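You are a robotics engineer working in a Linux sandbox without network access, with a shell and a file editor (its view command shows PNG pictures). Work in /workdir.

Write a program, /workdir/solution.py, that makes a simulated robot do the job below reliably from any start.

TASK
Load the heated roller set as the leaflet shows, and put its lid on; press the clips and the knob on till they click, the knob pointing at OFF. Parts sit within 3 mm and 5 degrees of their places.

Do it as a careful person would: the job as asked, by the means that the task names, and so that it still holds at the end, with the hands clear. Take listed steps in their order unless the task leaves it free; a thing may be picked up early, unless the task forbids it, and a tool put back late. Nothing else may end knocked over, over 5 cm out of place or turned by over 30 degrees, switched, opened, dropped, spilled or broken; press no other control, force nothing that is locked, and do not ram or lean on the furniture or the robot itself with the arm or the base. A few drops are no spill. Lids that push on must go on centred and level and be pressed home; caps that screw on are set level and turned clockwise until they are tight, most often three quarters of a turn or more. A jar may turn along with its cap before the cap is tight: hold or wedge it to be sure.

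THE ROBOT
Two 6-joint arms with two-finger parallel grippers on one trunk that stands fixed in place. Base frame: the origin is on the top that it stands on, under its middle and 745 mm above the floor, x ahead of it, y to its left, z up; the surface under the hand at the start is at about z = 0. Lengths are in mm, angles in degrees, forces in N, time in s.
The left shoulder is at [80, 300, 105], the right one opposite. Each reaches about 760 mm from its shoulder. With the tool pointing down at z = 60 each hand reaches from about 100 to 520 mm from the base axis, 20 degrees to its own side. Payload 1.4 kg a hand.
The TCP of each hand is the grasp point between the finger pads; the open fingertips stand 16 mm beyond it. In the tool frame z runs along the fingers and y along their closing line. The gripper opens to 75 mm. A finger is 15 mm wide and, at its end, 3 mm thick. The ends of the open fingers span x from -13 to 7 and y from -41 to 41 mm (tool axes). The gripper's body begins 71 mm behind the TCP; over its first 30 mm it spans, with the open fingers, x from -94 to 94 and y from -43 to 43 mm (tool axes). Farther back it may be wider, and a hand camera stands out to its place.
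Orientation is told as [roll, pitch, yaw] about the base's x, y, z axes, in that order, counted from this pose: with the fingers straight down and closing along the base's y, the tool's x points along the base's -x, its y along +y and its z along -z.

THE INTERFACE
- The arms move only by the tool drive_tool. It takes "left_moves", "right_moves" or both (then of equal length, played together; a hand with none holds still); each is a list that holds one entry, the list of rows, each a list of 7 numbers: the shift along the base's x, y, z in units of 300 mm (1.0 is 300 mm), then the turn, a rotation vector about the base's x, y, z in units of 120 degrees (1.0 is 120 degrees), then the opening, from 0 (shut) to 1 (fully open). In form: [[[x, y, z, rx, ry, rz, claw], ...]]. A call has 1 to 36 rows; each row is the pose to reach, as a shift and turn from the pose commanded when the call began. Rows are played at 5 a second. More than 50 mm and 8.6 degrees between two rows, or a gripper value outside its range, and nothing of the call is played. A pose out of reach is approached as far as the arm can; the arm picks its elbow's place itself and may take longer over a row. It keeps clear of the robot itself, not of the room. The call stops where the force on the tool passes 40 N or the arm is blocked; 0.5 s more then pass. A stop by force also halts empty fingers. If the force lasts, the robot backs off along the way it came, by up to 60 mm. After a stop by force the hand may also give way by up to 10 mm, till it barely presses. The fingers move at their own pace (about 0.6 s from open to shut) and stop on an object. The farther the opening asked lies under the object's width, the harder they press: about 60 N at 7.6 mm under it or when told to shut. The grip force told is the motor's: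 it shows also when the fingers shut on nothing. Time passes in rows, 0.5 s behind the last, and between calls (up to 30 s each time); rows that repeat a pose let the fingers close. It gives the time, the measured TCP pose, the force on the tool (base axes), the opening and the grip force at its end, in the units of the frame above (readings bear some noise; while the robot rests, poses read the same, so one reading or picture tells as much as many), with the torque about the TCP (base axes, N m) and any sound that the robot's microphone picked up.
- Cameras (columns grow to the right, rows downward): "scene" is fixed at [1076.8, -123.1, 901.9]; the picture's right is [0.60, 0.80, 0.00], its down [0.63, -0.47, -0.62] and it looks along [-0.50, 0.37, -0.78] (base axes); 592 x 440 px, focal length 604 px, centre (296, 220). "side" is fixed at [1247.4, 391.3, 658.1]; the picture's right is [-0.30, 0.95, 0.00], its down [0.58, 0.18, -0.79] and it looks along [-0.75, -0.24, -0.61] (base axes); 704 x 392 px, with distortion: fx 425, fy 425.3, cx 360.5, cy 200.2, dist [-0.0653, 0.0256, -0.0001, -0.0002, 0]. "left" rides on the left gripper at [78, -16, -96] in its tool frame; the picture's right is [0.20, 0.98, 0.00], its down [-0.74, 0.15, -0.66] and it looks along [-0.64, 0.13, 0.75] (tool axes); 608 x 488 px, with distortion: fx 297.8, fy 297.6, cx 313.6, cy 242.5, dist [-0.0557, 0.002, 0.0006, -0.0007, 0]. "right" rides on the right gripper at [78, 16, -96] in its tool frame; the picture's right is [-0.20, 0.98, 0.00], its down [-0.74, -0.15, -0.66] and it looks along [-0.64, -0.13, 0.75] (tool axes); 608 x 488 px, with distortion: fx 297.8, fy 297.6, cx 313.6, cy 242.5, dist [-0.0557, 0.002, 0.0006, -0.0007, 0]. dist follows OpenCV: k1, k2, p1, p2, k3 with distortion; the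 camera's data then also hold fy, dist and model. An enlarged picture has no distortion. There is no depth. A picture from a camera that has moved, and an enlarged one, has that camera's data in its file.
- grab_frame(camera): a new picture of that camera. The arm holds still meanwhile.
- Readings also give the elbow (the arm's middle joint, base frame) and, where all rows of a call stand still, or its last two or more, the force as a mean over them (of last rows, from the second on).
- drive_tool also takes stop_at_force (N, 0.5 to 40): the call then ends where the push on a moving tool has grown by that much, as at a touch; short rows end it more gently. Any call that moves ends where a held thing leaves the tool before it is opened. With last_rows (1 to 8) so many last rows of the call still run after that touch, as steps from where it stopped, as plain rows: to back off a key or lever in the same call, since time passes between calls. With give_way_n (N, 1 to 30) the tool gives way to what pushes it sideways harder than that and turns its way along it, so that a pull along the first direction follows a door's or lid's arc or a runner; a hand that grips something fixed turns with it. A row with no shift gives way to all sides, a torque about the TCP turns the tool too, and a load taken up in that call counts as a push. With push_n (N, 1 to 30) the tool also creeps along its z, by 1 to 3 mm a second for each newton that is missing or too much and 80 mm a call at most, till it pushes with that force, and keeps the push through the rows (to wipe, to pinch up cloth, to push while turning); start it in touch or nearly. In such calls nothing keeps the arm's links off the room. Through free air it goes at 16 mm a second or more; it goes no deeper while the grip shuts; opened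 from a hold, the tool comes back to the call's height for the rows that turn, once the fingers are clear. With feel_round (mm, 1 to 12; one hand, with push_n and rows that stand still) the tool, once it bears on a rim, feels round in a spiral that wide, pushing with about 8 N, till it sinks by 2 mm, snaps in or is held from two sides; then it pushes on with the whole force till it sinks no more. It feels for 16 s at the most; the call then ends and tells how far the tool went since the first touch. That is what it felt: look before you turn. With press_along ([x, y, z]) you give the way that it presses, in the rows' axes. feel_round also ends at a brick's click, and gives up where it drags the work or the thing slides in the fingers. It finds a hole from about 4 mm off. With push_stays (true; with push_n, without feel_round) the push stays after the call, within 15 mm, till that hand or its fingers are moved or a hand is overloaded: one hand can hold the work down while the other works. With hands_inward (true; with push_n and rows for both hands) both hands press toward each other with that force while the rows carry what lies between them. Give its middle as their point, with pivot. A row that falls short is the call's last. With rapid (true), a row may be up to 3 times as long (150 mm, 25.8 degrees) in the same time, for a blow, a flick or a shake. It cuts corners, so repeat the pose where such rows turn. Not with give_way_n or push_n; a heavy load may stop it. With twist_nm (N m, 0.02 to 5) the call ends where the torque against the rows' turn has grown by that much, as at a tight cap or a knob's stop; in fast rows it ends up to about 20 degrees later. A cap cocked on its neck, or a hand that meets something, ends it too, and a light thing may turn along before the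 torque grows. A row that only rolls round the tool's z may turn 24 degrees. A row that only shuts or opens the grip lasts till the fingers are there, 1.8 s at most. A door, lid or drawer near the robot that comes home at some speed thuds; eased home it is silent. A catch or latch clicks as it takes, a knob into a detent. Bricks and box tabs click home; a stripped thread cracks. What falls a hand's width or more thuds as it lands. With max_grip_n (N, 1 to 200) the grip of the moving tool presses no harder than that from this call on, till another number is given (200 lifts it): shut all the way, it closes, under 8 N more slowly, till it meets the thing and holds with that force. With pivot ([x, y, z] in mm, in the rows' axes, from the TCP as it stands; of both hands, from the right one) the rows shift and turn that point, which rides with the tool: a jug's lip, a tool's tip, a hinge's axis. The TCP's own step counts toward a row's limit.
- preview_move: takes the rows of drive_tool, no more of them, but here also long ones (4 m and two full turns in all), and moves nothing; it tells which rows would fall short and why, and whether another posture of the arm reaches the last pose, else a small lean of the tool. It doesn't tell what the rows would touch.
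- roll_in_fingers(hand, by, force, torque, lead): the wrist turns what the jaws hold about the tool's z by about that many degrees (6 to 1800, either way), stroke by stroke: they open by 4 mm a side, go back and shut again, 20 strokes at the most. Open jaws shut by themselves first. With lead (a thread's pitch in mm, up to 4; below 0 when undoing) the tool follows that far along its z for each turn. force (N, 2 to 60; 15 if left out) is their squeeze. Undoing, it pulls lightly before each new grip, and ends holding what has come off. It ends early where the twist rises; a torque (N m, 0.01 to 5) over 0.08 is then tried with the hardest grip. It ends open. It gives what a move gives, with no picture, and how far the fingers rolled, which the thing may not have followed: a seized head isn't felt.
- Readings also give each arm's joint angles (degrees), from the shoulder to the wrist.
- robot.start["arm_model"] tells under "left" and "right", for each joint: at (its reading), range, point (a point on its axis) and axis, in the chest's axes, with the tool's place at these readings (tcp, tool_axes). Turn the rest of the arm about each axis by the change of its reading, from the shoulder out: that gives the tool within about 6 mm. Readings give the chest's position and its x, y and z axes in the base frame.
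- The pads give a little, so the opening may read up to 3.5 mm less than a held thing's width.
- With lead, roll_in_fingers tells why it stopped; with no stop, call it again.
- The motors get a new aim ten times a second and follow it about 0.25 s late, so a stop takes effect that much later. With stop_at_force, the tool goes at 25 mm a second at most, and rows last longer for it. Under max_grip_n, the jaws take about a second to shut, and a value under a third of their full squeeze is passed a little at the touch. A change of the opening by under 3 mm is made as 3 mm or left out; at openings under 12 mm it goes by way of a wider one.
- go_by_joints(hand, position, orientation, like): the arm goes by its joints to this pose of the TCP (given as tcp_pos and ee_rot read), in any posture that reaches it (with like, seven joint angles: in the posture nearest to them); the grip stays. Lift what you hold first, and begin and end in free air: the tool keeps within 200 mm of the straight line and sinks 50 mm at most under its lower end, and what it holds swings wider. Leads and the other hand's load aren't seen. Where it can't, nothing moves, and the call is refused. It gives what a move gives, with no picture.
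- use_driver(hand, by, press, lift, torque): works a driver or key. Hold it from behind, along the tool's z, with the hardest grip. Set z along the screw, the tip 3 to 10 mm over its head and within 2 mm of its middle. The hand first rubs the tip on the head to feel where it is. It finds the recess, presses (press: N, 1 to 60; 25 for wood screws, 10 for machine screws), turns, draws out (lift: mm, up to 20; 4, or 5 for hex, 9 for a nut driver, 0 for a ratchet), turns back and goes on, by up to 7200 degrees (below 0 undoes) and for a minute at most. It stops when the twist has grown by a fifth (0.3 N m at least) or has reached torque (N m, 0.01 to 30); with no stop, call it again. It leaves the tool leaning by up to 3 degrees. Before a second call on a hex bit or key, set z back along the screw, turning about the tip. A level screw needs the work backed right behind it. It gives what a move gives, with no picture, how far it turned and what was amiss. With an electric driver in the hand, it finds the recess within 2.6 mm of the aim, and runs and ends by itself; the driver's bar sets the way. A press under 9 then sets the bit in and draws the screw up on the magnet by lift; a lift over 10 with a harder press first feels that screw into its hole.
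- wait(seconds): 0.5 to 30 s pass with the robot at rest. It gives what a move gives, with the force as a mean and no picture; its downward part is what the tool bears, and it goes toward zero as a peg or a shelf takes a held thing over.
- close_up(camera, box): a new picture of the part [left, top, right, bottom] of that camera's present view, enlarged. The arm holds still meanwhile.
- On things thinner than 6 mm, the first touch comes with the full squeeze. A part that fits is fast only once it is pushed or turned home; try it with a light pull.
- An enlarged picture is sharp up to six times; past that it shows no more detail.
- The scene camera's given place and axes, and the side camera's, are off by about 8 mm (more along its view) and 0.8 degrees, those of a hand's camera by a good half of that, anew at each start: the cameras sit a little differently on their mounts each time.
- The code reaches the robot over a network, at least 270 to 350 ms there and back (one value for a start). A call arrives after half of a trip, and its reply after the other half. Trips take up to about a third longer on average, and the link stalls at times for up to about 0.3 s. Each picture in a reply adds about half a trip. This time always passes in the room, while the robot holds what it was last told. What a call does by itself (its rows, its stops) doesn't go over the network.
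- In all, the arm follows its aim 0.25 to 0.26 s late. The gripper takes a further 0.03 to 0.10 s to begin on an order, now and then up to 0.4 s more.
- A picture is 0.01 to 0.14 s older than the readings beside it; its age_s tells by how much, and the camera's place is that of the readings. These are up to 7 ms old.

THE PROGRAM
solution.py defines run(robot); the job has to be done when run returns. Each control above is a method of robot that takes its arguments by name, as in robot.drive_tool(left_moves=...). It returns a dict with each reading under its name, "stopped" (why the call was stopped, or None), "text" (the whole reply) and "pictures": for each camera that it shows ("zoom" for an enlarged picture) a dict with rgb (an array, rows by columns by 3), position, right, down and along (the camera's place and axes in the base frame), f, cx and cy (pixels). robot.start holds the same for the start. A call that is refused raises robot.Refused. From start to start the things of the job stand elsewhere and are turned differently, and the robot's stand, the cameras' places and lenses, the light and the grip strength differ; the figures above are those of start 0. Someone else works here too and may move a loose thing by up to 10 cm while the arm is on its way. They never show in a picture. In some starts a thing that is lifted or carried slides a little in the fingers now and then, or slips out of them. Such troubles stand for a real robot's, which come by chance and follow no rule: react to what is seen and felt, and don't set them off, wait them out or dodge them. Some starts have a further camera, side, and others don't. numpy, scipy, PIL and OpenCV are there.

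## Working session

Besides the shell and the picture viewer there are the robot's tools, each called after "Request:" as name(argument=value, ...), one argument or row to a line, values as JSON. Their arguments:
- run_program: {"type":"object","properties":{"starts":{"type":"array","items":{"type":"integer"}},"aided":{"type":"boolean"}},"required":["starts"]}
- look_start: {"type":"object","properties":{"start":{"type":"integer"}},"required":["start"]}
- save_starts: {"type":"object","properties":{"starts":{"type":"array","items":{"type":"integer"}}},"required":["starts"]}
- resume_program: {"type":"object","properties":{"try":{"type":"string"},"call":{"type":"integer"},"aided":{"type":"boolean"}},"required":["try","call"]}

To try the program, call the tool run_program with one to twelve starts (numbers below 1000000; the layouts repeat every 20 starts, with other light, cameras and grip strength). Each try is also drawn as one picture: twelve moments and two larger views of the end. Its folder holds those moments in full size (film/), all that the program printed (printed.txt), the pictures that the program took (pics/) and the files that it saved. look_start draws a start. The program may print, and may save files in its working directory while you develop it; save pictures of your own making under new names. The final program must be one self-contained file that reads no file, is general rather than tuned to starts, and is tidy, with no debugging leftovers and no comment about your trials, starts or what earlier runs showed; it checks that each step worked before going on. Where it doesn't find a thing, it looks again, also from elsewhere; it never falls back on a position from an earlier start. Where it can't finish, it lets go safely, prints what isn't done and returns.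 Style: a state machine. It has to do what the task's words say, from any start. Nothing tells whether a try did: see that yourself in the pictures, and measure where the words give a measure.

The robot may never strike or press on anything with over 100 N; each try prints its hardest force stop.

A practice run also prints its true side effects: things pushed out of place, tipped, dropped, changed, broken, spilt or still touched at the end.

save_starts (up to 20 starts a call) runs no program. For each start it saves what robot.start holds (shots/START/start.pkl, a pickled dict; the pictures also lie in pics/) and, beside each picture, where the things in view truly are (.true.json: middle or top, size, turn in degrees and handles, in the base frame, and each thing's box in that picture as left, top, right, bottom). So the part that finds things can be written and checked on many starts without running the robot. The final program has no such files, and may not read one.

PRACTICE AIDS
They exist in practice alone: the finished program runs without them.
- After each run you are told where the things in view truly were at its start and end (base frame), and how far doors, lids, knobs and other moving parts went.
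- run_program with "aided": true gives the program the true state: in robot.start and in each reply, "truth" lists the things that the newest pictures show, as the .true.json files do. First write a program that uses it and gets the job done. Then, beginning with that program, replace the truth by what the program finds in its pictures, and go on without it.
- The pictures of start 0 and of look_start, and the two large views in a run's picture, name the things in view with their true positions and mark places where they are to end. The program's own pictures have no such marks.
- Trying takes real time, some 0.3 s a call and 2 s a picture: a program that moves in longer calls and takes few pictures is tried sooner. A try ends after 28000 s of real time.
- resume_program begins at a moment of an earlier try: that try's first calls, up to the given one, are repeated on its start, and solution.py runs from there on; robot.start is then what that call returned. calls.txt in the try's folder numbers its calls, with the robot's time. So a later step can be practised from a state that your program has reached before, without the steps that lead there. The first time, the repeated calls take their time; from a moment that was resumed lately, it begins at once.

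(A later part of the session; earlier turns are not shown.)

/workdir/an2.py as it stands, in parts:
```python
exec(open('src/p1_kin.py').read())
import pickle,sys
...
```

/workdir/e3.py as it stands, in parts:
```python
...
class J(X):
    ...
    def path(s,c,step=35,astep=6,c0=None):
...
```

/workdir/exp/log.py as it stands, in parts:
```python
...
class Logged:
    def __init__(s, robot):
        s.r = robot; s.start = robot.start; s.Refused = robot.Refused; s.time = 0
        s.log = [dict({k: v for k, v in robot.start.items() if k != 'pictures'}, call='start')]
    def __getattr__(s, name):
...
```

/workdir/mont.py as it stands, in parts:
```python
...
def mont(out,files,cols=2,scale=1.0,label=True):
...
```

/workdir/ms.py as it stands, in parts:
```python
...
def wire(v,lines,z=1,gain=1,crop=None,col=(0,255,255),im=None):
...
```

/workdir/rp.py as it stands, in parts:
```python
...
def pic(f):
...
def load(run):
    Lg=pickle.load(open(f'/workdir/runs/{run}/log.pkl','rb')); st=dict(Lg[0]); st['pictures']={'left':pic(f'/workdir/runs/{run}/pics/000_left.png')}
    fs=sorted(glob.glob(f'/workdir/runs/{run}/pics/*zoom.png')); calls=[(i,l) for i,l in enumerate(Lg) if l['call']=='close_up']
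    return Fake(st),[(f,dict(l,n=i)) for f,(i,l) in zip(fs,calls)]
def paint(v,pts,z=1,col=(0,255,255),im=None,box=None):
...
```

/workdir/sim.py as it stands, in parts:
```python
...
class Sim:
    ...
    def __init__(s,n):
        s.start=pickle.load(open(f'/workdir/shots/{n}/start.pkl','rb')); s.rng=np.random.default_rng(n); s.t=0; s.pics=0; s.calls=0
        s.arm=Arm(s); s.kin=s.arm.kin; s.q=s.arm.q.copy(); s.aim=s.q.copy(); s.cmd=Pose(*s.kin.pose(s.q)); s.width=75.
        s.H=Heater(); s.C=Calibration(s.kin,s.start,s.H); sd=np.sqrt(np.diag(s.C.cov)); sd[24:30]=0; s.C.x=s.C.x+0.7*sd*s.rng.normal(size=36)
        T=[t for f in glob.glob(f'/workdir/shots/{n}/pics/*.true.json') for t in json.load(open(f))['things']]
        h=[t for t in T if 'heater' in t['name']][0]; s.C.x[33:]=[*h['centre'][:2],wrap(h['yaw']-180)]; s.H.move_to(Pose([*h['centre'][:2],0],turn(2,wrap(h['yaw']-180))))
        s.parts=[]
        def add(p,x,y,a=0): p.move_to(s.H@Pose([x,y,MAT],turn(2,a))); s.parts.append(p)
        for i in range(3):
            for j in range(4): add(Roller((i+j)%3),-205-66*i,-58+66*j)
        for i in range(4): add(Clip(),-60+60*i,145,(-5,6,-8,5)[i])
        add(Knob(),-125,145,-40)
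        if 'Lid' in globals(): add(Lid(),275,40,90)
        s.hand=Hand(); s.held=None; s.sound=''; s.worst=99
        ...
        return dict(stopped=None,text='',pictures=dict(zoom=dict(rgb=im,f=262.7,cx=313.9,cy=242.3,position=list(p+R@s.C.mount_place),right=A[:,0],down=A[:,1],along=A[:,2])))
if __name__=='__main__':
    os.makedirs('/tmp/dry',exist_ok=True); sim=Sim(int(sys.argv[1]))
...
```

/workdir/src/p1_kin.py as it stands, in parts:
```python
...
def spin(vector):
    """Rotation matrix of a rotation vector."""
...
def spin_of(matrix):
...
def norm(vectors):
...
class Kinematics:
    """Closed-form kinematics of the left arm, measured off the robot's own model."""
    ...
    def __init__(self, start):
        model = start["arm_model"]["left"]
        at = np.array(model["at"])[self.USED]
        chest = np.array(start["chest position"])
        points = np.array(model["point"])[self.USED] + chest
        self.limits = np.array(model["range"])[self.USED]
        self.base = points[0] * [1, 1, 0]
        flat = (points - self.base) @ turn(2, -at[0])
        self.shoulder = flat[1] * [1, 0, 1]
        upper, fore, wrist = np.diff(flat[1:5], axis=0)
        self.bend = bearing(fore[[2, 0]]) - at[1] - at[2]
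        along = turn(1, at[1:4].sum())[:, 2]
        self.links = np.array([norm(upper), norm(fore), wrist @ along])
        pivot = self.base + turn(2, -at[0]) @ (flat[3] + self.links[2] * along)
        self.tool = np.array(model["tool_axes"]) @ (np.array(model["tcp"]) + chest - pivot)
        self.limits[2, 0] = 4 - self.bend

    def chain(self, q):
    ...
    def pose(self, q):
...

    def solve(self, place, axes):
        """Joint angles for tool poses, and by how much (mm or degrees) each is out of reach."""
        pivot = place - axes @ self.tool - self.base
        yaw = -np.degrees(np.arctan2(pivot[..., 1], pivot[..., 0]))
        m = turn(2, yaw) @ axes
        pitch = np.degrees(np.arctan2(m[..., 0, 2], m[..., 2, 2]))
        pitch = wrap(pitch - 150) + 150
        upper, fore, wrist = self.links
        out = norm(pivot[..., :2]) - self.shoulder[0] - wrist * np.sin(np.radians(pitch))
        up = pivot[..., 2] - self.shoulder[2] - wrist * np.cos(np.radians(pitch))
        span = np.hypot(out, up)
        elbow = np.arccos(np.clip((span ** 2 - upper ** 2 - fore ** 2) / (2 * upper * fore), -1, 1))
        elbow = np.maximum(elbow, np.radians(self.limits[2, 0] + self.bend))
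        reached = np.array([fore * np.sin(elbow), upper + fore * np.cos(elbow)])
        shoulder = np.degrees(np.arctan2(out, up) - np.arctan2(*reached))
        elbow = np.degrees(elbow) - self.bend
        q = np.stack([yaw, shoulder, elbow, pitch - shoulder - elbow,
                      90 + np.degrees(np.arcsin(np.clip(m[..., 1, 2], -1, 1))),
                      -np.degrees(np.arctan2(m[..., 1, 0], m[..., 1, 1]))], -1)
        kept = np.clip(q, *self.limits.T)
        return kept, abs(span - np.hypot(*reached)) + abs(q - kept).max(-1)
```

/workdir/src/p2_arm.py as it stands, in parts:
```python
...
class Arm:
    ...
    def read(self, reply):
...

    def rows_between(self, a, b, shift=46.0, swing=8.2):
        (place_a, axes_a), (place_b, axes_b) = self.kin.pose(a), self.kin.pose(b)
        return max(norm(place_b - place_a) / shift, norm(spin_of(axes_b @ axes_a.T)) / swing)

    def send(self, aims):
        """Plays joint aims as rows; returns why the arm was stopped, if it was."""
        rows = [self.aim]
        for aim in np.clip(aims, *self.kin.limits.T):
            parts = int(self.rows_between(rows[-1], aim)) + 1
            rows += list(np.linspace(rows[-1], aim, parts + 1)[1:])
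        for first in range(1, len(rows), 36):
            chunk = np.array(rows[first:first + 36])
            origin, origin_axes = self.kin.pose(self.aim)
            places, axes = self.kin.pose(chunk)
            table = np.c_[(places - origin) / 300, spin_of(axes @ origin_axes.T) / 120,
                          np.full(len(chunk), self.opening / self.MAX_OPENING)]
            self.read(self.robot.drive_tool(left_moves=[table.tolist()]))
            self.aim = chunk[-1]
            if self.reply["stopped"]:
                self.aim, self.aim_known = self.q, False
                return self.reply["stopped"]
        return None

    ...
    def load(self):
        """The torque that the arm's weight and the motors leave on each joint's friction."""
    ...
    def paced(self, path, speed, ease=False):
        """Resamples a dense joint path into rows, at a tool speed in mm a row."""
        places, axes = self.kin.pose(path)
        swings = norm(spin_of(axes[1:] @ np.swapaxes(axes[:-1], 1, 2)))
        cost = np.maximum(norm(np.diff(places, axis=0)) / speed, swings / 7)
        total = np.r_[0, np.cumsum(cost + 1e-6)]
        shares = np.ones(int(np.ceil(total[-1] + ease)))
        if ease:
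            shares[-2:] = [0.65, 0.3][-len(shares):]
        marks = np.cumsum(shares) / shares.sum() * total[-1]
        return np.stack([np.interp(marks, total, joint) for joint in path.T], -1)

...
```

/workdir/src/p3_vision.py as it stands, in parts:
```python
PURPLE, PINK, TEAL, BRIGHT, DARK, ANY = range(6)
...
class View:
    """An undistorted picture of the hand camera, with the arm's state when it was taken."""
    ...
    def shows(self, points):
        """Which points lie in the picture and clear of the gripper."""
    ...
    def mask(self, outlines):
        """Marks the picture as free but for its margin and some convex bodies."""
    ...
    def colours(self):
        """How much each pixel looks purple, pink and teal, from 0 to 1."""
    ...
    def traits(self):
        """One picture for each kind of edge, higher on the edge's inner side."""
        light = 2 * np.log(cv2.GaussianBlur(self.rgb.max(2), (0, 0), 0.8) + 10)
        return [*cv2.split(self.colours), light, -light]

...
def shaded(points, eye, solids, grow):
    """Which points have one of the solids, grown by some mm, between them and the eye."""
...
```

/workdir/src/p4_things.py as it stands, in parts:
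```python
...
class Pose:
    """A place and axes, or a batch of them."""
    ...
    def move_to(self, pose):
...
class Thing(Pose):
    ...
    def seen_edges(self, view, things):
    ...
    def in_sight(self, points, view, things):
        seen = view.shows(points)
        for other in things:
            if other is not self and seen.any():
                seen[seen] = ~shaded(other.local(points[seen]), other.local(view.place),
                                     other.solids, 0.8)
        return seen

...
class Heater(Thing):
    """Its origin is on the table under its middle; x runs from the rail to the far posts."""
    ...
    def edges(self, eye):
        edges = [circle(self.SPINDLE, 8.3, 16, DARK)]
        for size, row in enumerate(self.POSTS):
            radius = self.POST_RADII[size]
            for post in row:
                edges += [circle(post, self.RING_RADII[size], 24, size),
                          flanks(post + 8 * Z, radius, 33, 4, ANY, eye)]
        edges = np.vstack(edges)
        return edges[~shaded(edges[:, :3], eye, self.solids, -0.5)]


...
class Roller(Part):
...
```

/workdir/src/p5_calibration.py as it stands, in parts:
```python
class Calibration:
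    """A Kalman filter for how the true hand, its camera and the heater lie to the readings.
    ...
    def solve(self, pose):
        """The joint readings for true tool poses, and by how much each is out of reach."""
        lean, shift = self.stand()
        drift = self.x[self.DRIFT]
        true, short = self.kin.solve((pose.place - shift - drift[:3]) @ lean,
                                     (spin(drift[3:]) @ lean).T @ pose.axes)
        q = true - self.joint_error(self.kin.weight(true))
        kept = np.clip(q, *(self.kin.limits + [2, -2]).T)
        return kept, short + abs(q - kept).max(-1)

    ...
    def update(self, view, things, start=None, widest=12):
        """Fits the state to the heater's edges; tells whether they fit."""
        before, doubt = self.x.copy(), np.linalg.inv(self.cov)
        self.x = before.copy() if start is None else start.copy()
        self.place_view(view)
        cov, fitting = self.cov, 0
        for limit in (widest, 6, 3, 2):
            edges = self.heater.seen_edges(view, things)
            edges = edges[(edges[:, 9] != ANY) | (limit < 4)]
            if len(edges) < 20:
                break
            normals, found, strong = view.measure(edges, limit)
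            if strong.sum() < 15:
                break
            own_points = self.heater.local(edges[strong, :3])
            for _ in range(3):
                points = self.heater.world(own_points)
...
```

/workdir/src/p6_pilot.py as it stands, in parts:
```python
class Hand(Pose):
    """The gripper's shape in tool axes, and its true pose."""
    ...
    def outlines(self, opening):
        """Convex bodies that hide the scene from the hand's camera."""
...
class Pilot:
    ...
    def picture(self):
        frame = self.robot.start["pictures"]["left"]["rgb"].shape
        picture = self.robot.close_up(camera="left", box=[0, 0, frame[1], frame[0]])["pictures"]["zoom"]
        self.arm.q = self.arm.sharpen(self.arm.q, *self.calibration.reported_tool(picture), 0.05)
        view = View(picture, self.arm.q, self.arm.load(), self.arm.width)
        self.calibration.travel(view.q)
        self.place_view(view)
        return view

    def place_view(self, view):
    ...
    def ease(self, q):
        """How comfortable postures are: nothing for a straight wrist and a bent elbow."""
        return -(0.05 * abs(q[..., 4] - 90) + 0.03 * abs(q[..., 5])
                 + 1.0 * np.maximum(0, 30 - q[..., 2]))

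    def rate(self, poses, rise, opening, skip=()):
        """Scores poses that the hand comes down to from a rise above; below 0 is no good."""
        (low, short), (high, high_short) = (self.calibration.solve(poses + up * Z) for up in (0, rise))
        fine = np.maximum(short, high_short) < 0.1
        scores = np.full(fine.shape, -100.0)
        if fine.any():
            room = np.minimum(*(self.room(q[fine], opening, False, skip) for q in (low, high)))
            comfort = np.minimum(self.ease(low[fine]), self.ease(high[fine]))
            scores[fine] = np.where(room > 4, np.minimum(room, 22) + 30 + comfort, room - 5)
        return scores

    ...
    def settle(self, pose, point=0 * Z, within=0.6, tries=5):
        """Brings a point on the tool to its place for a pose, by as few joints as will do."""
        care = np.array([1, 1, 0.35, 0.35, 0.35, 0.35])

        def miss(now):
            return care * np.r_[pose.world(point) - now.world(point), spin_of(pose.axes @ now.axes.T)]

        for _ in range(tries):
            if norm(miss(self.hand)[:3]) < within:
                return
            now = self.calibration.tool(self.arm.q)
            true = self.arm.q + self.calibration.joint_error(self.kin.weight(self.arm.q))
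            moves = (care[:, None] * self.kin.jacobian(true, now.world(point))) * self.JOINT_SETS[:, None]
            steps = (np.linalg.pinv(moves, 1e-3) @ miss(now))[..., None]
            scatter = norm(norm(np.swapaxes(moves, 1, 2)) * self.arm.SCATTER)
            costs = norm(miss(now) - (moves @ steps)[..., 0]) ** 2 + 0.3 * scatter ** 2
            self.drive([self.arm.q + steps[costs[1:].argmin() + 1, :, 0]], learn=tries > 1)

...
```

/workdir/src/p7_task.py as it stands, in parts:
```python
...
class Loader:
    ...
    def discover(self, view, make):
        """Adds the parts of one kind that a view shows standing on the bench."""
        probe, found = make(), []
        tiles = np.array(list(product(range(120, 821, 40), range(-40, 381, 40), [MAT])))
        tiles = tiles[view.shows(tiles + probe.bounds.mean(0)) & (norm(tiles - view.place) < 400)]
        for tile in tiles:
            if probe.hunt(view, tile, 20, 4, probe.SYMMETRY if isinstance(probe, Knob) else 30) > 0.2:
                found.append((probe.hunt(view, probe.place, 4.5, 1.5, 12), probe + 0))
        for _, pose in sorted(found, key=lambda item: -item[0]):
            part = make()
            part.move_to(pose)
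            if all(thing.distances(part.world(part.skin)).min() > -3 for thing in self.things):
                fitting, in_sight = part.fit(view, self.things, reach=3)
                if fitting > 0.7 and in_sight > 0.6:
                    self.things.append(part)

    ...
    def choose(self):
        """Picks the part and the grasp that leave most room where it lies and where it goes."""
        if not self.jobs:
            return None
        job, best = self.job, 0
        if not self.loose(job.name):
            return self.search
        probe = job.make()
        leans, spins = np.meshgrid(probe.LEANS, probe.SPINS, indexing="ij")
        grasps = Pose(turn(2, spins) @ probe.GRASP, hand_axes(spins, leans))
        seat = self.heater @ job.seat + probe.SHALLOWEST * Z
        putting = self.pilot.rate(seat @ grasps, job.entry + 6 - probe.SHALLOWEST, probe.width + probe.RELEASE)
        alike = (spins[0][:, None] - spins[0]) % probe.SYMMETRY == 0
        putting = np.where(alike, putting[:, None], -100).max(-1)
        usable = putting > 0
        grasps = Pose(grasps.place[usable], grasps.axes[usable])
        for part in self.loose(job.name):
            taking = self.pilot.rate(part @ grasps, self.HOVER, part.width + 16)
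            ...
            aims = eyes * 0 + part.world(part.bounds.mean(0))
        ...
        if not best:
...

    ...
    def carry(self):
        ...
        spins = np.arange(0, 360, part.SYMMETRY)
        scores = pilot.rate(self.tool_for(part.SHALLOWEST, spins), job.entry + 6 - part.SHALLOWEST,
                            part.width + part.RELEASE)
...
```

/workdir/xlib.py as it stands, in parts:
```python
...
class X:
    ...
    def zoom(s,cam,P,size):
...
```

Request:
run_program(
  starts=[14,19],
  aided=true,
)

```text
start 14: the program ran to its end; ended at 81 s after 40 calls; force stops 0; side effects: hr large2 is still touched; picture: runs/015_start14/film.png
truly, at the start (base frame, mm): roller heater middle [550.0, 142.0, 53.0], turned 180.0 degrees; large roller middle [345.0, 282.0, 40.0], turned -180.0 degrees; large roller middle [279.0, 216.0, 40.0], turned 180.0 degrees; large roller middle [213.0, 150.0, 40.0], turned 180.0 degrees; roller lid middle [825.0, 182.0, 57.0], turned -90.0 degrees; large roller middle [345.0, 84.0, 40.0], turned 180.0 degrees; medium roller middle [279.0, 282.0, 40.0], turned -180.0 degrees; medium roller middle [213.0, 216.0, 40.0], turned 180.0 degrees; medium roller middle [345.0, 150.0, 40.0], turned 180.0 degrees; medium roller middle [279.0, 84.0, 40.0], turned 180.0 degrees; small roller middle [213.0, 282.0, 40.0], turned -180.0 degrees; small roller middle [345.0, 216.0, 40.0], turned 180.0 degrees; small roller middle [279.0, 150.0, 40.0], turned 180.0 degrees; small roller middle [213.0, 84.0, 40.0], turned 180.0 degrees; roller clip middle [670.0, 287.0, 27.0], turned -175.0 degrees; roller clip middle [610.0, 287.0, 27.0], turned 172.0 degrees
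truly, at the end (base frame, mm): roller heater middle [550.0, 142.0, 53.0], turned 180.0 degrees; large roller middle [345.0, 282.0, 40.0], turned -180.0 degrees; large roller middle [279.0, 216.0, 40.0], turned 180.0 degrees; large roller middle [666.0, 90.0, 115.0], turned 169.0 degrees; roller lid middle [825.0, 182.0, 57.0], turned -90.0 degrees; large roller middle [345.0, 84.0, 40.0], turned 180.0 degrees; medium roller middle [279.0, 282.0, 40.0], turned -180.0 degrees; medium roller middle [213.0, 216.0, 40.0], turned 180.0 degrees; medium roller middle [345.0, 150.0, 40.0], turned 180.0 degrees; medium roller middle [279.0, 84.0, 40.0], turned 180.0 degrees; small roller middle [213.0, 282.0, 40.0], turned -180.0 degrees; small roller middle [345.0, 216.0, 40.0], turned 180.0 degrees; small roller middle [279.0, 150.0, 40.0], turned 180.0 degrees; small roller middle [213.0, 84.0, 40.0], turned 180.0 degrees; roller clip middle [670.0, 287.0, 27.0], turned -175.0 degrees; roller clip middle [610.0, 287.0, 27.0], turned 172.0 degrees
^^^^^^^^^^^^^^^^^^^^^^^^^^^^^^^^^^^^^^^^^^^^^^^^^^^^
  File "solution.py", line 1104, in settle
    self.drive([self.arm.q + steps[costs[1:].argmin() + 1, :, 0]], learn=tries > 1)
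    ~~~~~~~~~~^^^^^^^^^^^^^^^^^^^^^^^^^^^^^^^^^^^^^^^^^^^^^^^^^^^^^^^^^^^^^^^^^^^^^
  File "solution.py", line 1039, in drive
    stopped = self.arm.follow(rows, push, learn)
  File "solution.py", line 236, in follow
    stopped = self.send(rows + self.offsets(rows, ways, push))
  File "solution.py", line 194, in send
    self.read(self.robot.drive_tool(left_moves=[table.tolist()]))
              ~~~~~~~~~~~~~~~~~~~~~^^^^^^^^^^^^^^^^^^^^^^^^^^^^^
  File "solution.py", line 1440, in call
    r = getattr(s.r, name)(**k)
           ~~~~~~~~~~~~^^
Refused: row 4 steps farther than a row can; nothing moved
Traceback (most recent call last):
  File "solution.py", line 1470, in run
    try: Loader(robot).run()
         ~~~~~~~~~~~~~~~~~^^
  File "solution.py", line 1161, in run
    state = state()
  File "solution.py", line 1454, in wrapped
    print('[%d %.0fs] %s' % (len(robot.log) - 1, robot.time, name), flush=True); return f(self)
                                                                                        ~^^^^^^
  File "solution.py", line 1370, in insert
    pilot.settle(self.tool_for(job.entry - 5, self.spin), part.hold.place, tries=1)
    ~~~~~~~~~~~~^^^^^^^^^^^^^^^^^^^^^^^^^^^^^^^^^^^^^^^^^^^^^^^^^^^^^^^^^^^^^^^^^^^
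  File "solution.py", line 1104, in settle
    self.drive([self.arm.q + steps[costs[1:].argmin() + 1, :, 0]], learn=tries > 1)
    ~~~~~~~~~~^^^^^^^^^^^^^^^^^^^^^^^^^^^^^^^^^^^^^^^^^^^^^^^^^^^^^^^^^^^^^^^^^^^^^
  File "solution.py", line 1039, in drive
    stopped = self.arm.follow(rows, push, learn)
  File "solution.py", line 236, in follow
    stopped = self.send(rows + self.offsets(rows, ways, push))
  File "solution.py", line 194, in send
    self.read(self.robot.drive_tool(left_moves=[table.tolist()]))
              ~~~~~~~~~~~~~~~~~~~~~^^^^^^^^^^^^^^^^^^^^^^^^^^^^^
  File "solution.py", line 1440, in call
    r = getattr(s.r, name)(**k)
Refused: row 4 steps farther than a row can; nothing moved

start 19: the program ran to its end; ended at 91 s after 43 calls; force stops 0; side effects: hr large2 is still touched; picture: runs/015_start19/film.png
truly, at the start (base frame, mm): roller heater middle [550.0, 142.0, 53.0], turned 180.0 degrees; large roller middle [345.0, 282.0, 40.0], turned -180.0 degrees; large roller middle [279.0, 216.0, 40.0], turned 180.0 degrees; large roller middle [213.0, 150.0, 40.0], turned 180.0 degrees; roller lid middle [825.0, 182.0, 57.0], turned -90.0 degrees; large roller middle [345.0, 84.0, 40.0], turned 180.0 degrees; medium roller middle [279.0, 282.0, 40.0], turned -180.0 degrees; medium roller middle [213.0, 216.0, 40.0], turned 180.0 degrees; medium roller middle [345.0, 150.0, 40.0], turned 180.0 degrees; medium roller middle [279.0, 84.0, 40.0], turned 180.0 degrees; small roller middle [213.0, 282.0, 40.0], turned -180.0 degrees; small roller middle [345.0, 216.0, 40.0], turned 180.0 degrees; small roller middle [279.0, 150.0, 40.0], turned 180.0 degrees; small roller middle [213.0, 84.0, 40.0], turned 180.0 degrees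; roller clip middle [670.0, 287.0, 27.0], turned -175.0 degrees; roller clip middle [610.0, 287.0, 27.0], turned 172.0 degrees
truly, at the end (base frame, mm): roller heater middle [550.0, 142.0, 53.0], turned 180.0 degrees; large roller middle [345.0, 282.0, 40.0], turned -180.0 degrees; large roller middle [279.0, 216.0, 40.0], turned 180.0 degrees; large roller middle [642.0, 101.0, 84.0], turned 163.0 degrees; roller lid middle [825.0, 182.0, 57.0], turned -90.0 degrees; large roller middle [345.0, 84.0, 40.0], turned 180.0 degrees; medium roller middle [279.0, 282.0, 40.0], turned -180.0 degrees; medium roller middle [213.0, 216.0, 40.0], turned 180.0 degrees; medium roller middle [345.0, 150.0, 40.0], turned 180.0 degrees; medium roller middle [279.0, 84.0, 40.0], turned 180.0 degrees; small roller middle [213.0, 282.0, 40.0], turned -180.0 degrees; small roller middle [345.0, 216.0, 40.0], turned 180.0 degrees; small roller middle [279.0, 150.0, 40.0], turned 180.0 degrees; small roller middle [213.0, 84.0, 40.0], turned 180.0 degrees; roller clip middle [670.0, 287.0, 27.0], turned -175.0 degrees; roller clip middle [610.0, 287.0, 27.0], turned 172.0 degrees
[0 0s] find_heater
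[2 1s] calibrate
  look #4 due seen 314.0 0.96 5.7 at [489.6 171.1 171.2] lean 28 heading -38
  look #6 due seen 322.0 0.95 2.3 at [504.2 176.9 163.2] lean 23 heading -56
  look #8 due seen 288.0 0.96 1.2 at [486.  188.4 150.6] lean 45 heading -30
  look #10 due seen 250.0 0.91 2.4 at [500.9 144.2 124.4] lean 55 heading -10
  look #12 due seen 312.0 0.98 1.3 at [484.7 112.3 168.7] lean 25 heading 11
  look #14 due seen 302.0 0.98 4.9 at [477.5 106.  157. ] lean 23 heading 25
  look #16 due seen 301.0 0.96 0.1 at [444.5 129.1 162.3] lean 13 heading -11
[16 27s] search
  look #18 due seen 236.0 0.97 0.4 at [459.6 296.9 143.1] lean 10 heading -73
  look #20 due seen 215.0 0.96 0.8 at [576.8 308.3 120.3] lean 29 heading -42
  look #22   19.0 0.0 0.0 at [307.5 238.3 146.3] lean 0 heading 143
    fit clip [279.8 217.5   9. ] 0.25 1.00 moved [0. 0. 0.]
  look #24 due seen 154.0 0.96 1.6 at [227.9 241.9 145.8] lean 0 heading -60
[24 46s] choose
[24 46s] approach
  look #26 due  112.0 0.41 1.9 at [207.9 144.5  99.9] lean 52 heading -2
  look #28   0.0 0.0 0.0 at [205.4 144.8  62.6] lean 52 heading -3
[28 57s] grasp
[32 65s] carry
  look #34 due seen 84.0 0.99 1.2 at [603.4 108.5 170.3] lean 52 heading -20
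    fit large roller [602.1 108.4 117.4] 1.00 0.71 moved [-1.1 -0.4 -0.9]
[34 71s] align
  look #36 due seen 81.0 0.99 4.1 at [643.1  93.1 129. ] lean 45 heading -20
    fit large roller [635.5  94.5  77.3] 1.00 0.63 moved [-0.1  0.1  0.7]
[41 85s] insert
inserted [-28.8  13.2   2.8] 4.0
large roller: it did not go on
[43 90s] recover
```

```bash
cd /workdir && grep -v '^  File\|^    [a-z~^]' runs/015_start14/printed.txt | head -32; python3 - <<'EOF'
import pickle,numpy as np
np.set_printoptions(precision=1,suppress=True,linewidth=200)
for run in ('015_start19','015_start14'):
    L=pickle.load(open(f'runs/{run}/log.pkl','rb'))
    for i in range(28,len(L)):
        l=L[i]
        if l['call']=='drive_tool': print(i,l['left_tcp_pos'],l['left_joint angles'],l['left_contact_force'],l['left_gripper_width'],len(l['args']['left_moves'][0]))
EOF
P=runs/015_start19/pics; ls $P | tail -12 | tr '\n' ' '
```

```text
[0 0s] find_heater
[2 1s] calibrate
  look #4 due seen 319.0 0.94 4.3 at [505.2 194.2 172.5] lean 28 heading -40
  look #6 due seen 306.0 0.97 3.5 at [523.5 210.9 154.2] lean 31 heading -70
  look #8 due seen 297.0 0.92 3.3 at [502.6 198.8 152.9] lean 45 heading -30
  look #10 due seen 253.0 0.92 1.1 at [517.6 153.9 126.7] lean 55 heading -10
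  look #12 due seen 314.0 0.97 5.1 at [500.5 121.2 167.8] lean 25 heading 10
  look #14 due seen 283.0 0.98 10.0 at [517.1 131.2 128.5] lean 23 heading 25
  look #16 due seen 234.0 0.94 1.6 at [484.4 142.3 130.9] lean 12 heading -25
[16 28s] search
  look #18 due seen 291.0 0.92 2.1 at [462.7 290.7 143.6] lean 11 heading -50
  look #20 due seen 236.0 0.94 2.4 at [578.2 309.2 129.4] lean 30 heading -39
  look #22 due seen 75.0 0.93 1.0 at [306.4 237.9 146.8] lean 0 heading -62
  look #24 due seen 118.0 0.94 0.5 at [228.3 241.2 146.8] lean 0 heading -63
[24 48s] choose
[24 48s] approach
  look #26   14.0 0.0 0.0 at [227.8 152.8  98.4] lean 56 heading -7
  look #28   0.0 0.0 0.0 at [224.9 150.5  62.7] lean 56 heading -9
[28 59s] grasp
[30 63s] carry
  look #32 due seen 90.0 0.99 8.0 at [616.4 121.3 167.5] lean 55 heading -19
[32 68s] align
  look #34   16.0 0.0 0.0 at [681.6  96.9 142. ] lean 54 heading -20
[39 81s] insert
Traceback (most recent call last):
Refused: row 4 steps farther than a row can; nothing moved
Traceback (most recent call last):
29 [210.4, 145.2, 67.2] [72.1, -31.9, 0.0, 148.6, 38.5, 136.5, 55.1] [-0.9, -0.7, -0.3] 49.0 5
30 [210.8, 144.0, 68.6] [72.8, -31.8, 0.0, 148.6, 38.6, 137.6, 56.5] [0.6, 0.3, -1.0] 49.0 5
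31 [211.0, 144.3, 68.7] [72.9, -31.8, 0.0, 148.6, 38.6, 137.7, 56.5] [0.5, 1.1, 0.2] 32.0 1
32 [210.4, 146.8, 91.5] [72.7, -33.2, 0.0, 143.8, 45.2, 137.7, 56.1] [1.4, 1.1, -1.9] 32.0 8
33 [610.0, 110.1, 178.9] [19.1, 33.5, 0.0, 62.9, 30.5, 89.3, -3.6] [3.0, -0.8, 1.2] 32.0 22
35 [651.0, 94.4, 139.7] [19.2, 60.5, 0.0, 19.6, 53.2, 89.1, -3.0] [3.4, -0.7, 1.8] 32.0 17
37 [649.6, 96.2, 114.0] [19.0, 63.7, 0.0, 17.5, 55.1, 89.0, -2.9] [-4.8, 1.0, 1.1] 32.0 5
38 [649.4, 95.9, 113.2] [19.0, 64.1, 0.0, 17.0, 55.4, 88.9, -2.9] [-3.3, 1.5, 3.3] 32.0 5
39 [648.8, 94.9, 112.8] [19.1, 63.7, 0.0, 17.9, 55.0, 88.9, -2.9] [-3.7, 0.7, 5.0] 32.0 5
40 [648.4, 95.3, 112.5] [19.1, 62.3, 0.0, 20.6, 53.6, 88.9, -2.8] [-9.4, 2.4, 2.6] 32.0 5
41 [649.2, 94.8, 113.8] [19.1, 64.2, 0.0, 16.6, 55.5, 88.9, -2.7] [-2.7, 0.2, 4.1] 32.0 5
42 [654.8, 93.3, 152.2] [19.1, 60.8, 0.0, 17.2, 53.1, 88.9, -2.7] [-2.1, 0.7, 2.0] 32.0 6
43 [648.8, 96.7, 113.8] [19.1, 53.9, 0.0, 38.0, 42.0, 89.2, -3.1] [-7.5, 2.5, 4.6] 32.0 11
29 [218.7, 156.1, 56.1] [67.7, -40.0, 0.0, 156.5, 29.0, 133.9, 46.3] [1.7, 3.1, 0.7] 31.7 1
30 [218.1, 156.6, 80.4] [67.7, -41.6, 0.0, 151.4, 35.8, 133.7, 46.3] [2.3, 3.1, -2.4] 31.7 8
31 [606.7, 118.5, 162.2] [17.4, 31.9, 0.0, 68.9, 26.4, 86.9, 1.1] [2.8, -0.3, 0.1] 31.7 19
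33 [671.7, 94.6, 132.9] [17.4, 60.8, 0.0, 23.1, 45.5, 86.2, 2.4] [9.6, -2.4, 1.4] 31.7 8
35 [670.0, 94.9, 135.6] [17.5, 61.9, 0.0, 20.1, 47.8, 86.3, 2.6] [5.8, -1.8, -0.3] 31.9 5
36 [674.1, 94.4, 154.9] [17.4, 61.2, 0.0, 18.8, 47.0, 86.3, 2.5] [-4.5, 1.8, -2.3] 31.9 5
37 [675.5, 94.8, 177.0] [17.3, 60.4, 0.0, 16.8, 47.0, 86.3, 2.6] [-5.1, 1.0, 1.1] 31.9 5
38 [671.7, 95.3, 125.9] [17.4, 63.8, 0.0, 18.2, 48.5, 86.2, 2.6] [-1.0, -0.2, -2.8] 31.9 5
39 [670.7, 96.8, 134.1] [17.3, 63.4, 0.0, 17.3, 49.3, 86.2, 2.7] [5.6, -2.0, -1.8] 31.9 5
027_zoom.json 027_zoom.png 030_zoom.json 030_zoom.png 033_zoom.json 033_zoom.png 035_zoom.json 035_zoom.png 044_zoom.json 044_zoom.png 046_zoom.json 046_zoom.png 
```

```bash
cd /workdir && grep '^    fit' runs/015_start14/printed.txt; cat > rv.py <<'EOF'
"""rebuild the views of a logged run: rv(run) -> {call: View (with .things, .truth)}"""
from ms import *
def rv(run,only=None):
    Lg=pickle.load(open(f'/workdir/runs/{run}/log.pkl','rb')); st=dict(Lg[0]); f0=f'/workdir/runs/{run}/pics/000_left.png'
    st['pictures']={'left':pic(f0 if os.path.exists(f0) else '/workdir/shots/15/pics/000_left.png')}
    fs=sorted(glob.glob(f'/workdir/runs/{run}/pics/*zoom.png')); calls=[(i,l) for i,l in enumerate(Lg) if l['call']=='close_up']; out={}; kin=Kinematics(st)
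    for f,(i,l) in zip(fs,calls):
        if 'x' not in l or (only is not None and i not in only): continue
        v=View(pic(f),l['q'],l['load'],l['width']); H=Heater(); C=Calibration(kin,st,H); C.x=l['x'].copy(); C.cov=l['cov'].astype(float); C.place_view(v); hand=Hand(); hand.move_to(v.tool); v.mask(hand.outlines(v.width))
        v.f=f; v.C=C; v.H=H; v.hand=hand; v.things=[]; v.truth=l.get('truth')
        for n,c,p,a,car in l['things']:
            if n=='Heater': v.things.append(H); continue
            t=Roller(c) if n=='Roller' else globals()[n](); t.move_to(Pose(p,a)); t.car=car; v.things.append(t)
        out[i]=v
    return out
def show(v,z=1,gain=1.2,things=None,crop=None):
    im=wire(v,[],z,gain); m=cv2.resize(v.free,None,fx=z,fy=z,interpolation=cv2.INTER_NEAREST); cs,_=cv2.findContours(m.astype(np.uint8),cv2.RETR_LIST,cv2.CHAIN_APPROX_SIMPLE); cv2.drawContours(im,cs,-1,(0,160,0),1)
    for t in things or v.things:
        e=t.seen_edges(v,v.things)
        if len(e): paint(v,e[:,:3],z,(0,255,255),im)
    cv2.putText(im,v.f[-12:-9],(4,14),0,.5,(0,0,255),1)
    return im if crop is None else im[int(crop[1]*z):int(crop[3]*z),int(crop[0]*z):int(crop[2]*z)]
if __name__=='__main__':
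    ims=[]
    for a in sys.argv[3:]:
        run,ks=a.split(':'); ks=[int(k) for k in ks.split(',')]; V=rv(run,ks); ims+=[show(V[k],crop=(0,0,608,int(sys.argv[2]))) for k in ks]
    mont('/workdir/v/a.png',ims,int(sys.argv[1]))
EOF
python3 rv.py 2 400 015_start14:18,24,32 015_start19:22,26,34
```

```text
    fit medium roller [226.2 217.    9. ] 0.50 0.79 moved [0. 0. 0.]
    fit medium roller [299.6  85.8   6. ] 0.67 1.00 moved [ 5.8 -0.3 -3. ]
    fit large roller [617.4 122.2 114.4] 1.00 0.70 moved [ 1.6  0.5 -1.1]
    fit large roller [680.8  97.   89. ] 1.00 0.70 moved [0.  0.1 0.1]
```

View /workdir/v/a.png

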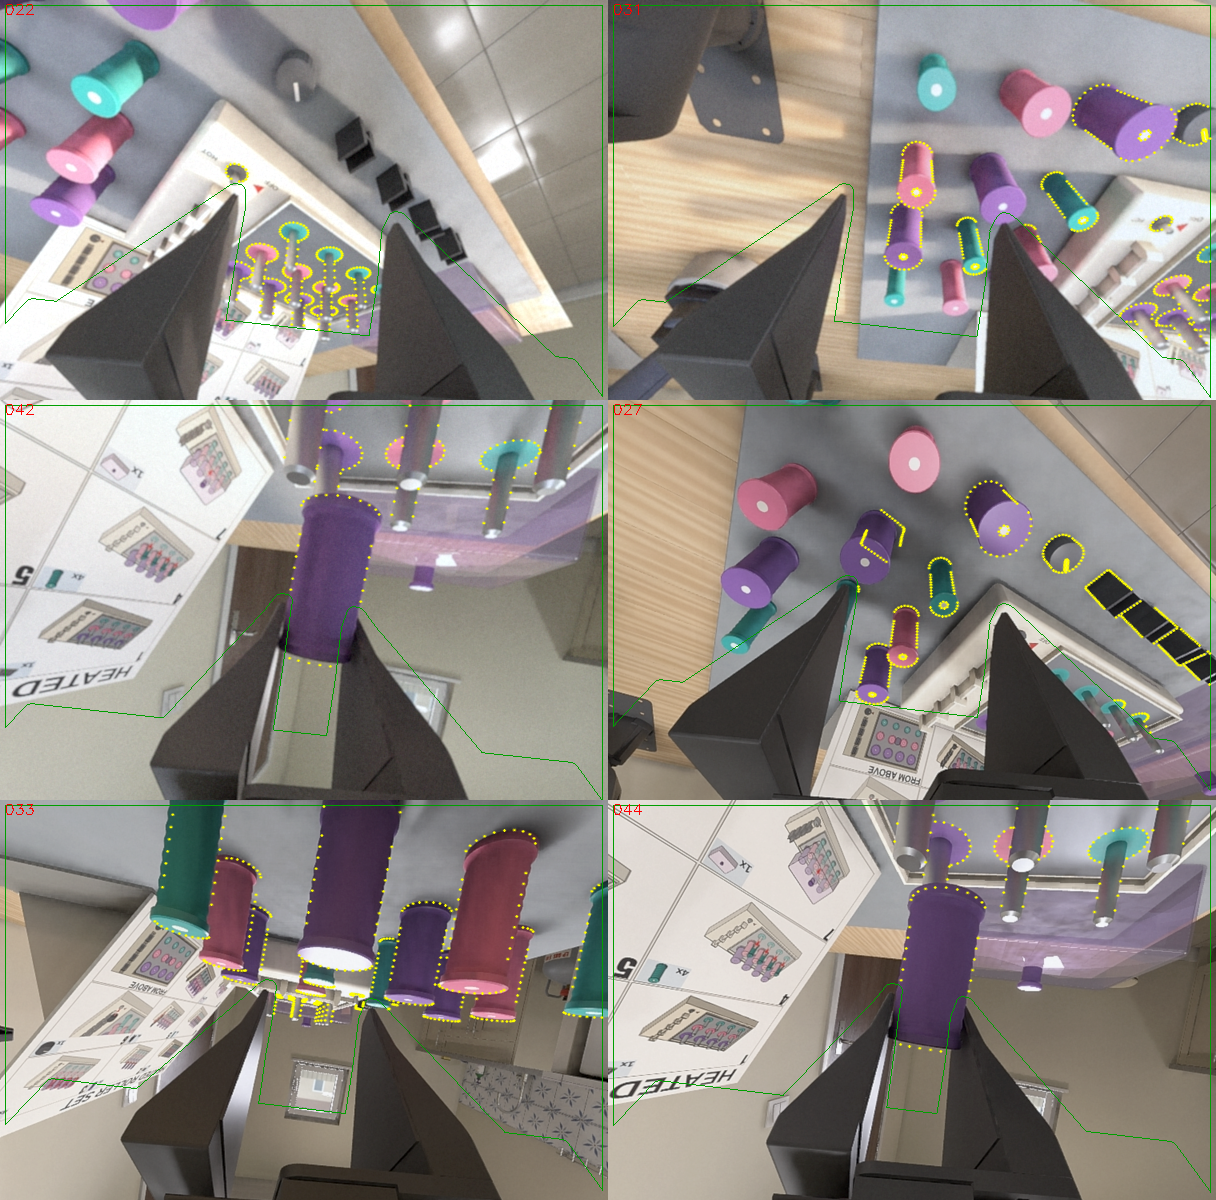

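```bash
cd /workdir && python3 - <<'EOF'
s=open('src/p1_kin.py').read()
s=s.replace("        self.limits[2, 0] = 4 - self.bend\n","        self.limits[2, 0] = 3 - self.bend\n")
s=s.replace('''    def solve(self, place, axes):
''','''    def solve(self, place, axes, margin=0):
''')
s=s.replace("np.radians(self.limits[2, 0] + self.bend))","np.radians(self.limits[2, 0] + self.bend + margin))")
open('src/p1_kin.py','w').write(s)
s=open('src/p5_calibration.py').read()
s=s.replace("(spin(drift[3:]) @ lean).T @ pose.axes)","(spin(drift[3:]) @ lean).T @ pose.axes, margin=7)")
s=s.replace('''            edges = self.heater.seen_edges(view, things)
            edges = edges[(edges[:, 9] != ANY) | (limit < 4)]''','''            edges = self.heater.seen_edges(view, things)
            edges = edges[(edges[:, 9] != ANY) | (limit < 4)]''')
open('src/p5_calibration.py','w').write(s)
s=open('src/p4_things.py').read()
s=s.replace('''        edges = np.vstack(edges)
        return edges[~shaded(edges[:, :3], eye, self.solids, -0.5)]''','''        edges = np.vstack(edges)
        near = norm(eye - edges[:, :3]) < min(450, 5 * (eye[2] - self.DECK))
        return edges[near & ~shaded(edges[:, :3], eye, self.solids, -0.5)]''')
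s=s.replace('''        seen = view.shows(points)
        for other''','''        seen = view.shows(points) if len(points) else np.zeros(0, bool)
        for other''')
open('src/p4_things.py','w').write(s)
s=open('src/p3_vision.py').read()
s=s.replace("return [*cv2.split(self.colours), light, -light]","return [*cv2.split(self.colours), light, -light - 3 * self.colours.max(2)]")
open('src/p3_vision.py','w').write(s)
s=open('src/p2_arm.py').read()
a=s.index('    def rows_between'); b=s.index('    def send')
s=s[:a]+'''    def strides(self, path, shift):
        """The length of each step of a joint path in rows that shift the tool so far at most."""
        places, axes = self.kin.pose(path)
        swings = norm(spin_of(axes[1:] @ np.swapaxes(axes[:-1], 1, 2)))
        return np.maximum(norm(np.diff(places, axis=0)) / shift, swings / 7.2)

'''+s[b:]
s=s.replace("parts = int(self.rows_between(rows[-1], aim)) + 1","parts = int(3.5 * self.strides(np.linspace(rows[-1], aim, 5), 42).max()) + 1")
s=s.replace('''        places, axes = self.kin.pose(path)
        swings = norm(spin_of(axes[1:] @ np.swapaxes(axes[:-1], 1, 2)))
        cost = np.maximum(norm(np.diff(places, axis=0)) / speed, swings / 7)
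        total = np.r_[0, np.cumsum(cost + 1e-6)]''','''        total = np.r_[0, np.cumsum(self.strides(path, speed) + 1e-6)]''')
open('src/p2_arm.py','w').write(s)
s=open('src/p6_pilot.py').read()
s=s.replace("+ 1.0 * np.maximum(0, 30 - q[..., 2]))","+ 0.5 * np.maximum(0, 48 - q[..., 2]))")
s=s.replace("        fine = np.maximum(short, high_short) < 0.1\n","        fine = (np.maximum(short, high_short) < 0.1) & (np.minimum(low, high)[..., 2] > 34)\n")
s=s.replace('''            steps = (np.linalg.pinv(moves, 1e-3) @ miss(now))[..., None]
''','''            back = np.swapaxes(moves, 1, 2)
            steps = np.linalg.solve(back @ moves + 0.1 * np.eye(6), back @ miss(now)[:, None])
''')
s=s.replace("scatter = norm(norm(np.swapaxes(moves, 1, 2)) * self.arm.SCATTER)","scatter = norm(norm(back) * self.arm.SCATTER)")
s=s.replace("costs = norm(miss(now) - (moves @ steps)[..., 0]) ** 2 + 0.3 * scatter ** 2","costs = (norm(miss(now) - (moves @ steps)[..., 0]) ** 2 + 0.3 * scatter ** 2\n                     + 0.1 * norm(steps[..., 0]) ** 2)")
open('src/p6_pilot.py','w').write(s)
s=open('src/p7_task.py').read()
s=s.replace("job.entry + 6 - probe.SHALLOWEST","job.entry + 14 - probe.SHALLOWEST").replace("job.entry + 6 - part.SHALLOWEST","job.entry + 9 - part.SHALLOWEST")
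s=s.replace("if fitting > 0.7 and in_sight > 0.6:","if fitting > 0.7 and in_sight > 0.6:")
open('src/p7_task.py','w').write(s)
s=open('sim.py').read()
s=s.replace("        s.parts=[]\n","        s.parts=[]; s.H.place[0]+=float(os.environ.get('DX',0)); s.C.x[33]=s.H.place[0]\n")
open('sim.py','w').write(s)
EOF
DX=15 python3 sim.py 15 exp/log.py > /tmp/o.txt 2>&1; grep 'SIM grasp\|released' /tmp/o.txt | cut -c7-; tail -5 /tmp/o.txt
```

```text
 grasp large roller [-337.    8.    9.] side 0.2 lean 60 heading -1
 released large roller off [0.7 0.6 4.3] tilt 0.4 yaw -18.7 t 71
 grasp large roller [-205.  140.    9.] side 0.5 lean 52 heading -82
 released large roller off [0.4 0.1 3.9] tilt 0.6 yaw 62.6 t 108
 grasp large roller [-205.  -58.    9.] side 0.0 lean 40 heading 15
 released large roller off [ 1.1 -0.3  4. ] tilt 0.4 yaw -34.9 t 139
 grasp large roller [-271.   74.    9.] side 0.1 lean 32 heading 19
 released large roller off [-0.3 -0.4  3.8] tilt 0.2 yaw -39.0 t 170
 grasp medium roller [-337.   74.    9.] side 0.9 lean 56 heading 8
 released medium roller off [0.3 0.4 4.5] tilt 1.0 yaw -28.2 t 203
 grasp medium roller [-271.  140.    9.] side -0.0 lean 48 heading 11
 released medium roller off [0.2 0.2 3.4] tilt 0.8 yaw -21.9 t 236
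 grasp medium roller [-271.  -58.    9.] side 0.2 lean 40 heading -78
 released medium roller off [ 1.4 -0.7  5.4] tilt 1.0 yaw 58.1 t 268
 grasp medium roller [-205.    8.    9.] side 0.0 lean 28 heading 0
 released medium roller off [-0.5  0.7  3.8] tilt 0.7 yaw -20.1 t 299
 grasp small roller [-337.  -58.    9.] side -0.0 lean 56 heading -49
 released small roller off [1.2 0.8 4.3] tilt 0.5 yaw 29.0 t 334
 grasp small roller [-271.    8.    9.] side 0.2 lean 48 heading -34
 released small roller off [1.3 0.7 4.5] tilt 0.4 yaw 24.4 t 368
 grasp small roller [-205.   74.    9.] side -0.1 lean 36 heading -20
 released small roller off [0.4 0.3 4.7] tilt 0.2 yaw 10.1 t 400
 grasp small roller [-337.  140.    9.] side 0.1 lean 28 heading 28
 released small roller off [ 1.3 -0.1  4.1] tilt 0.4 yaw -37.8 t 438
 grasp clip [-60. 145.   9.] side -0.1 lean 16 heading -6
 released clip off [-0.9  2.   5.7] tilt 0.7 yaw 0.5 t 468
 grasp clip [  0. 145.   9.] side 0.2 lean 20 heading 5
 released clip off [ 0.5 -0.3  6.3] tilt 0.5 yaw 0.3 t 525
 grasp clip [ 60. 145.   9.] side -0.1 lean 36 heading -9
 released clip off [ 2.5 -1.1  7.1] tilt 0.5 yaw 0.3 t 579
verify clip 1.0 0.6590909090909091 [0.  0.1 0. ]
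[322 603s] choose
clip: none is within reach
[322 603s] recover
sim time 604 pics 90 calls 322 cpu 21
```

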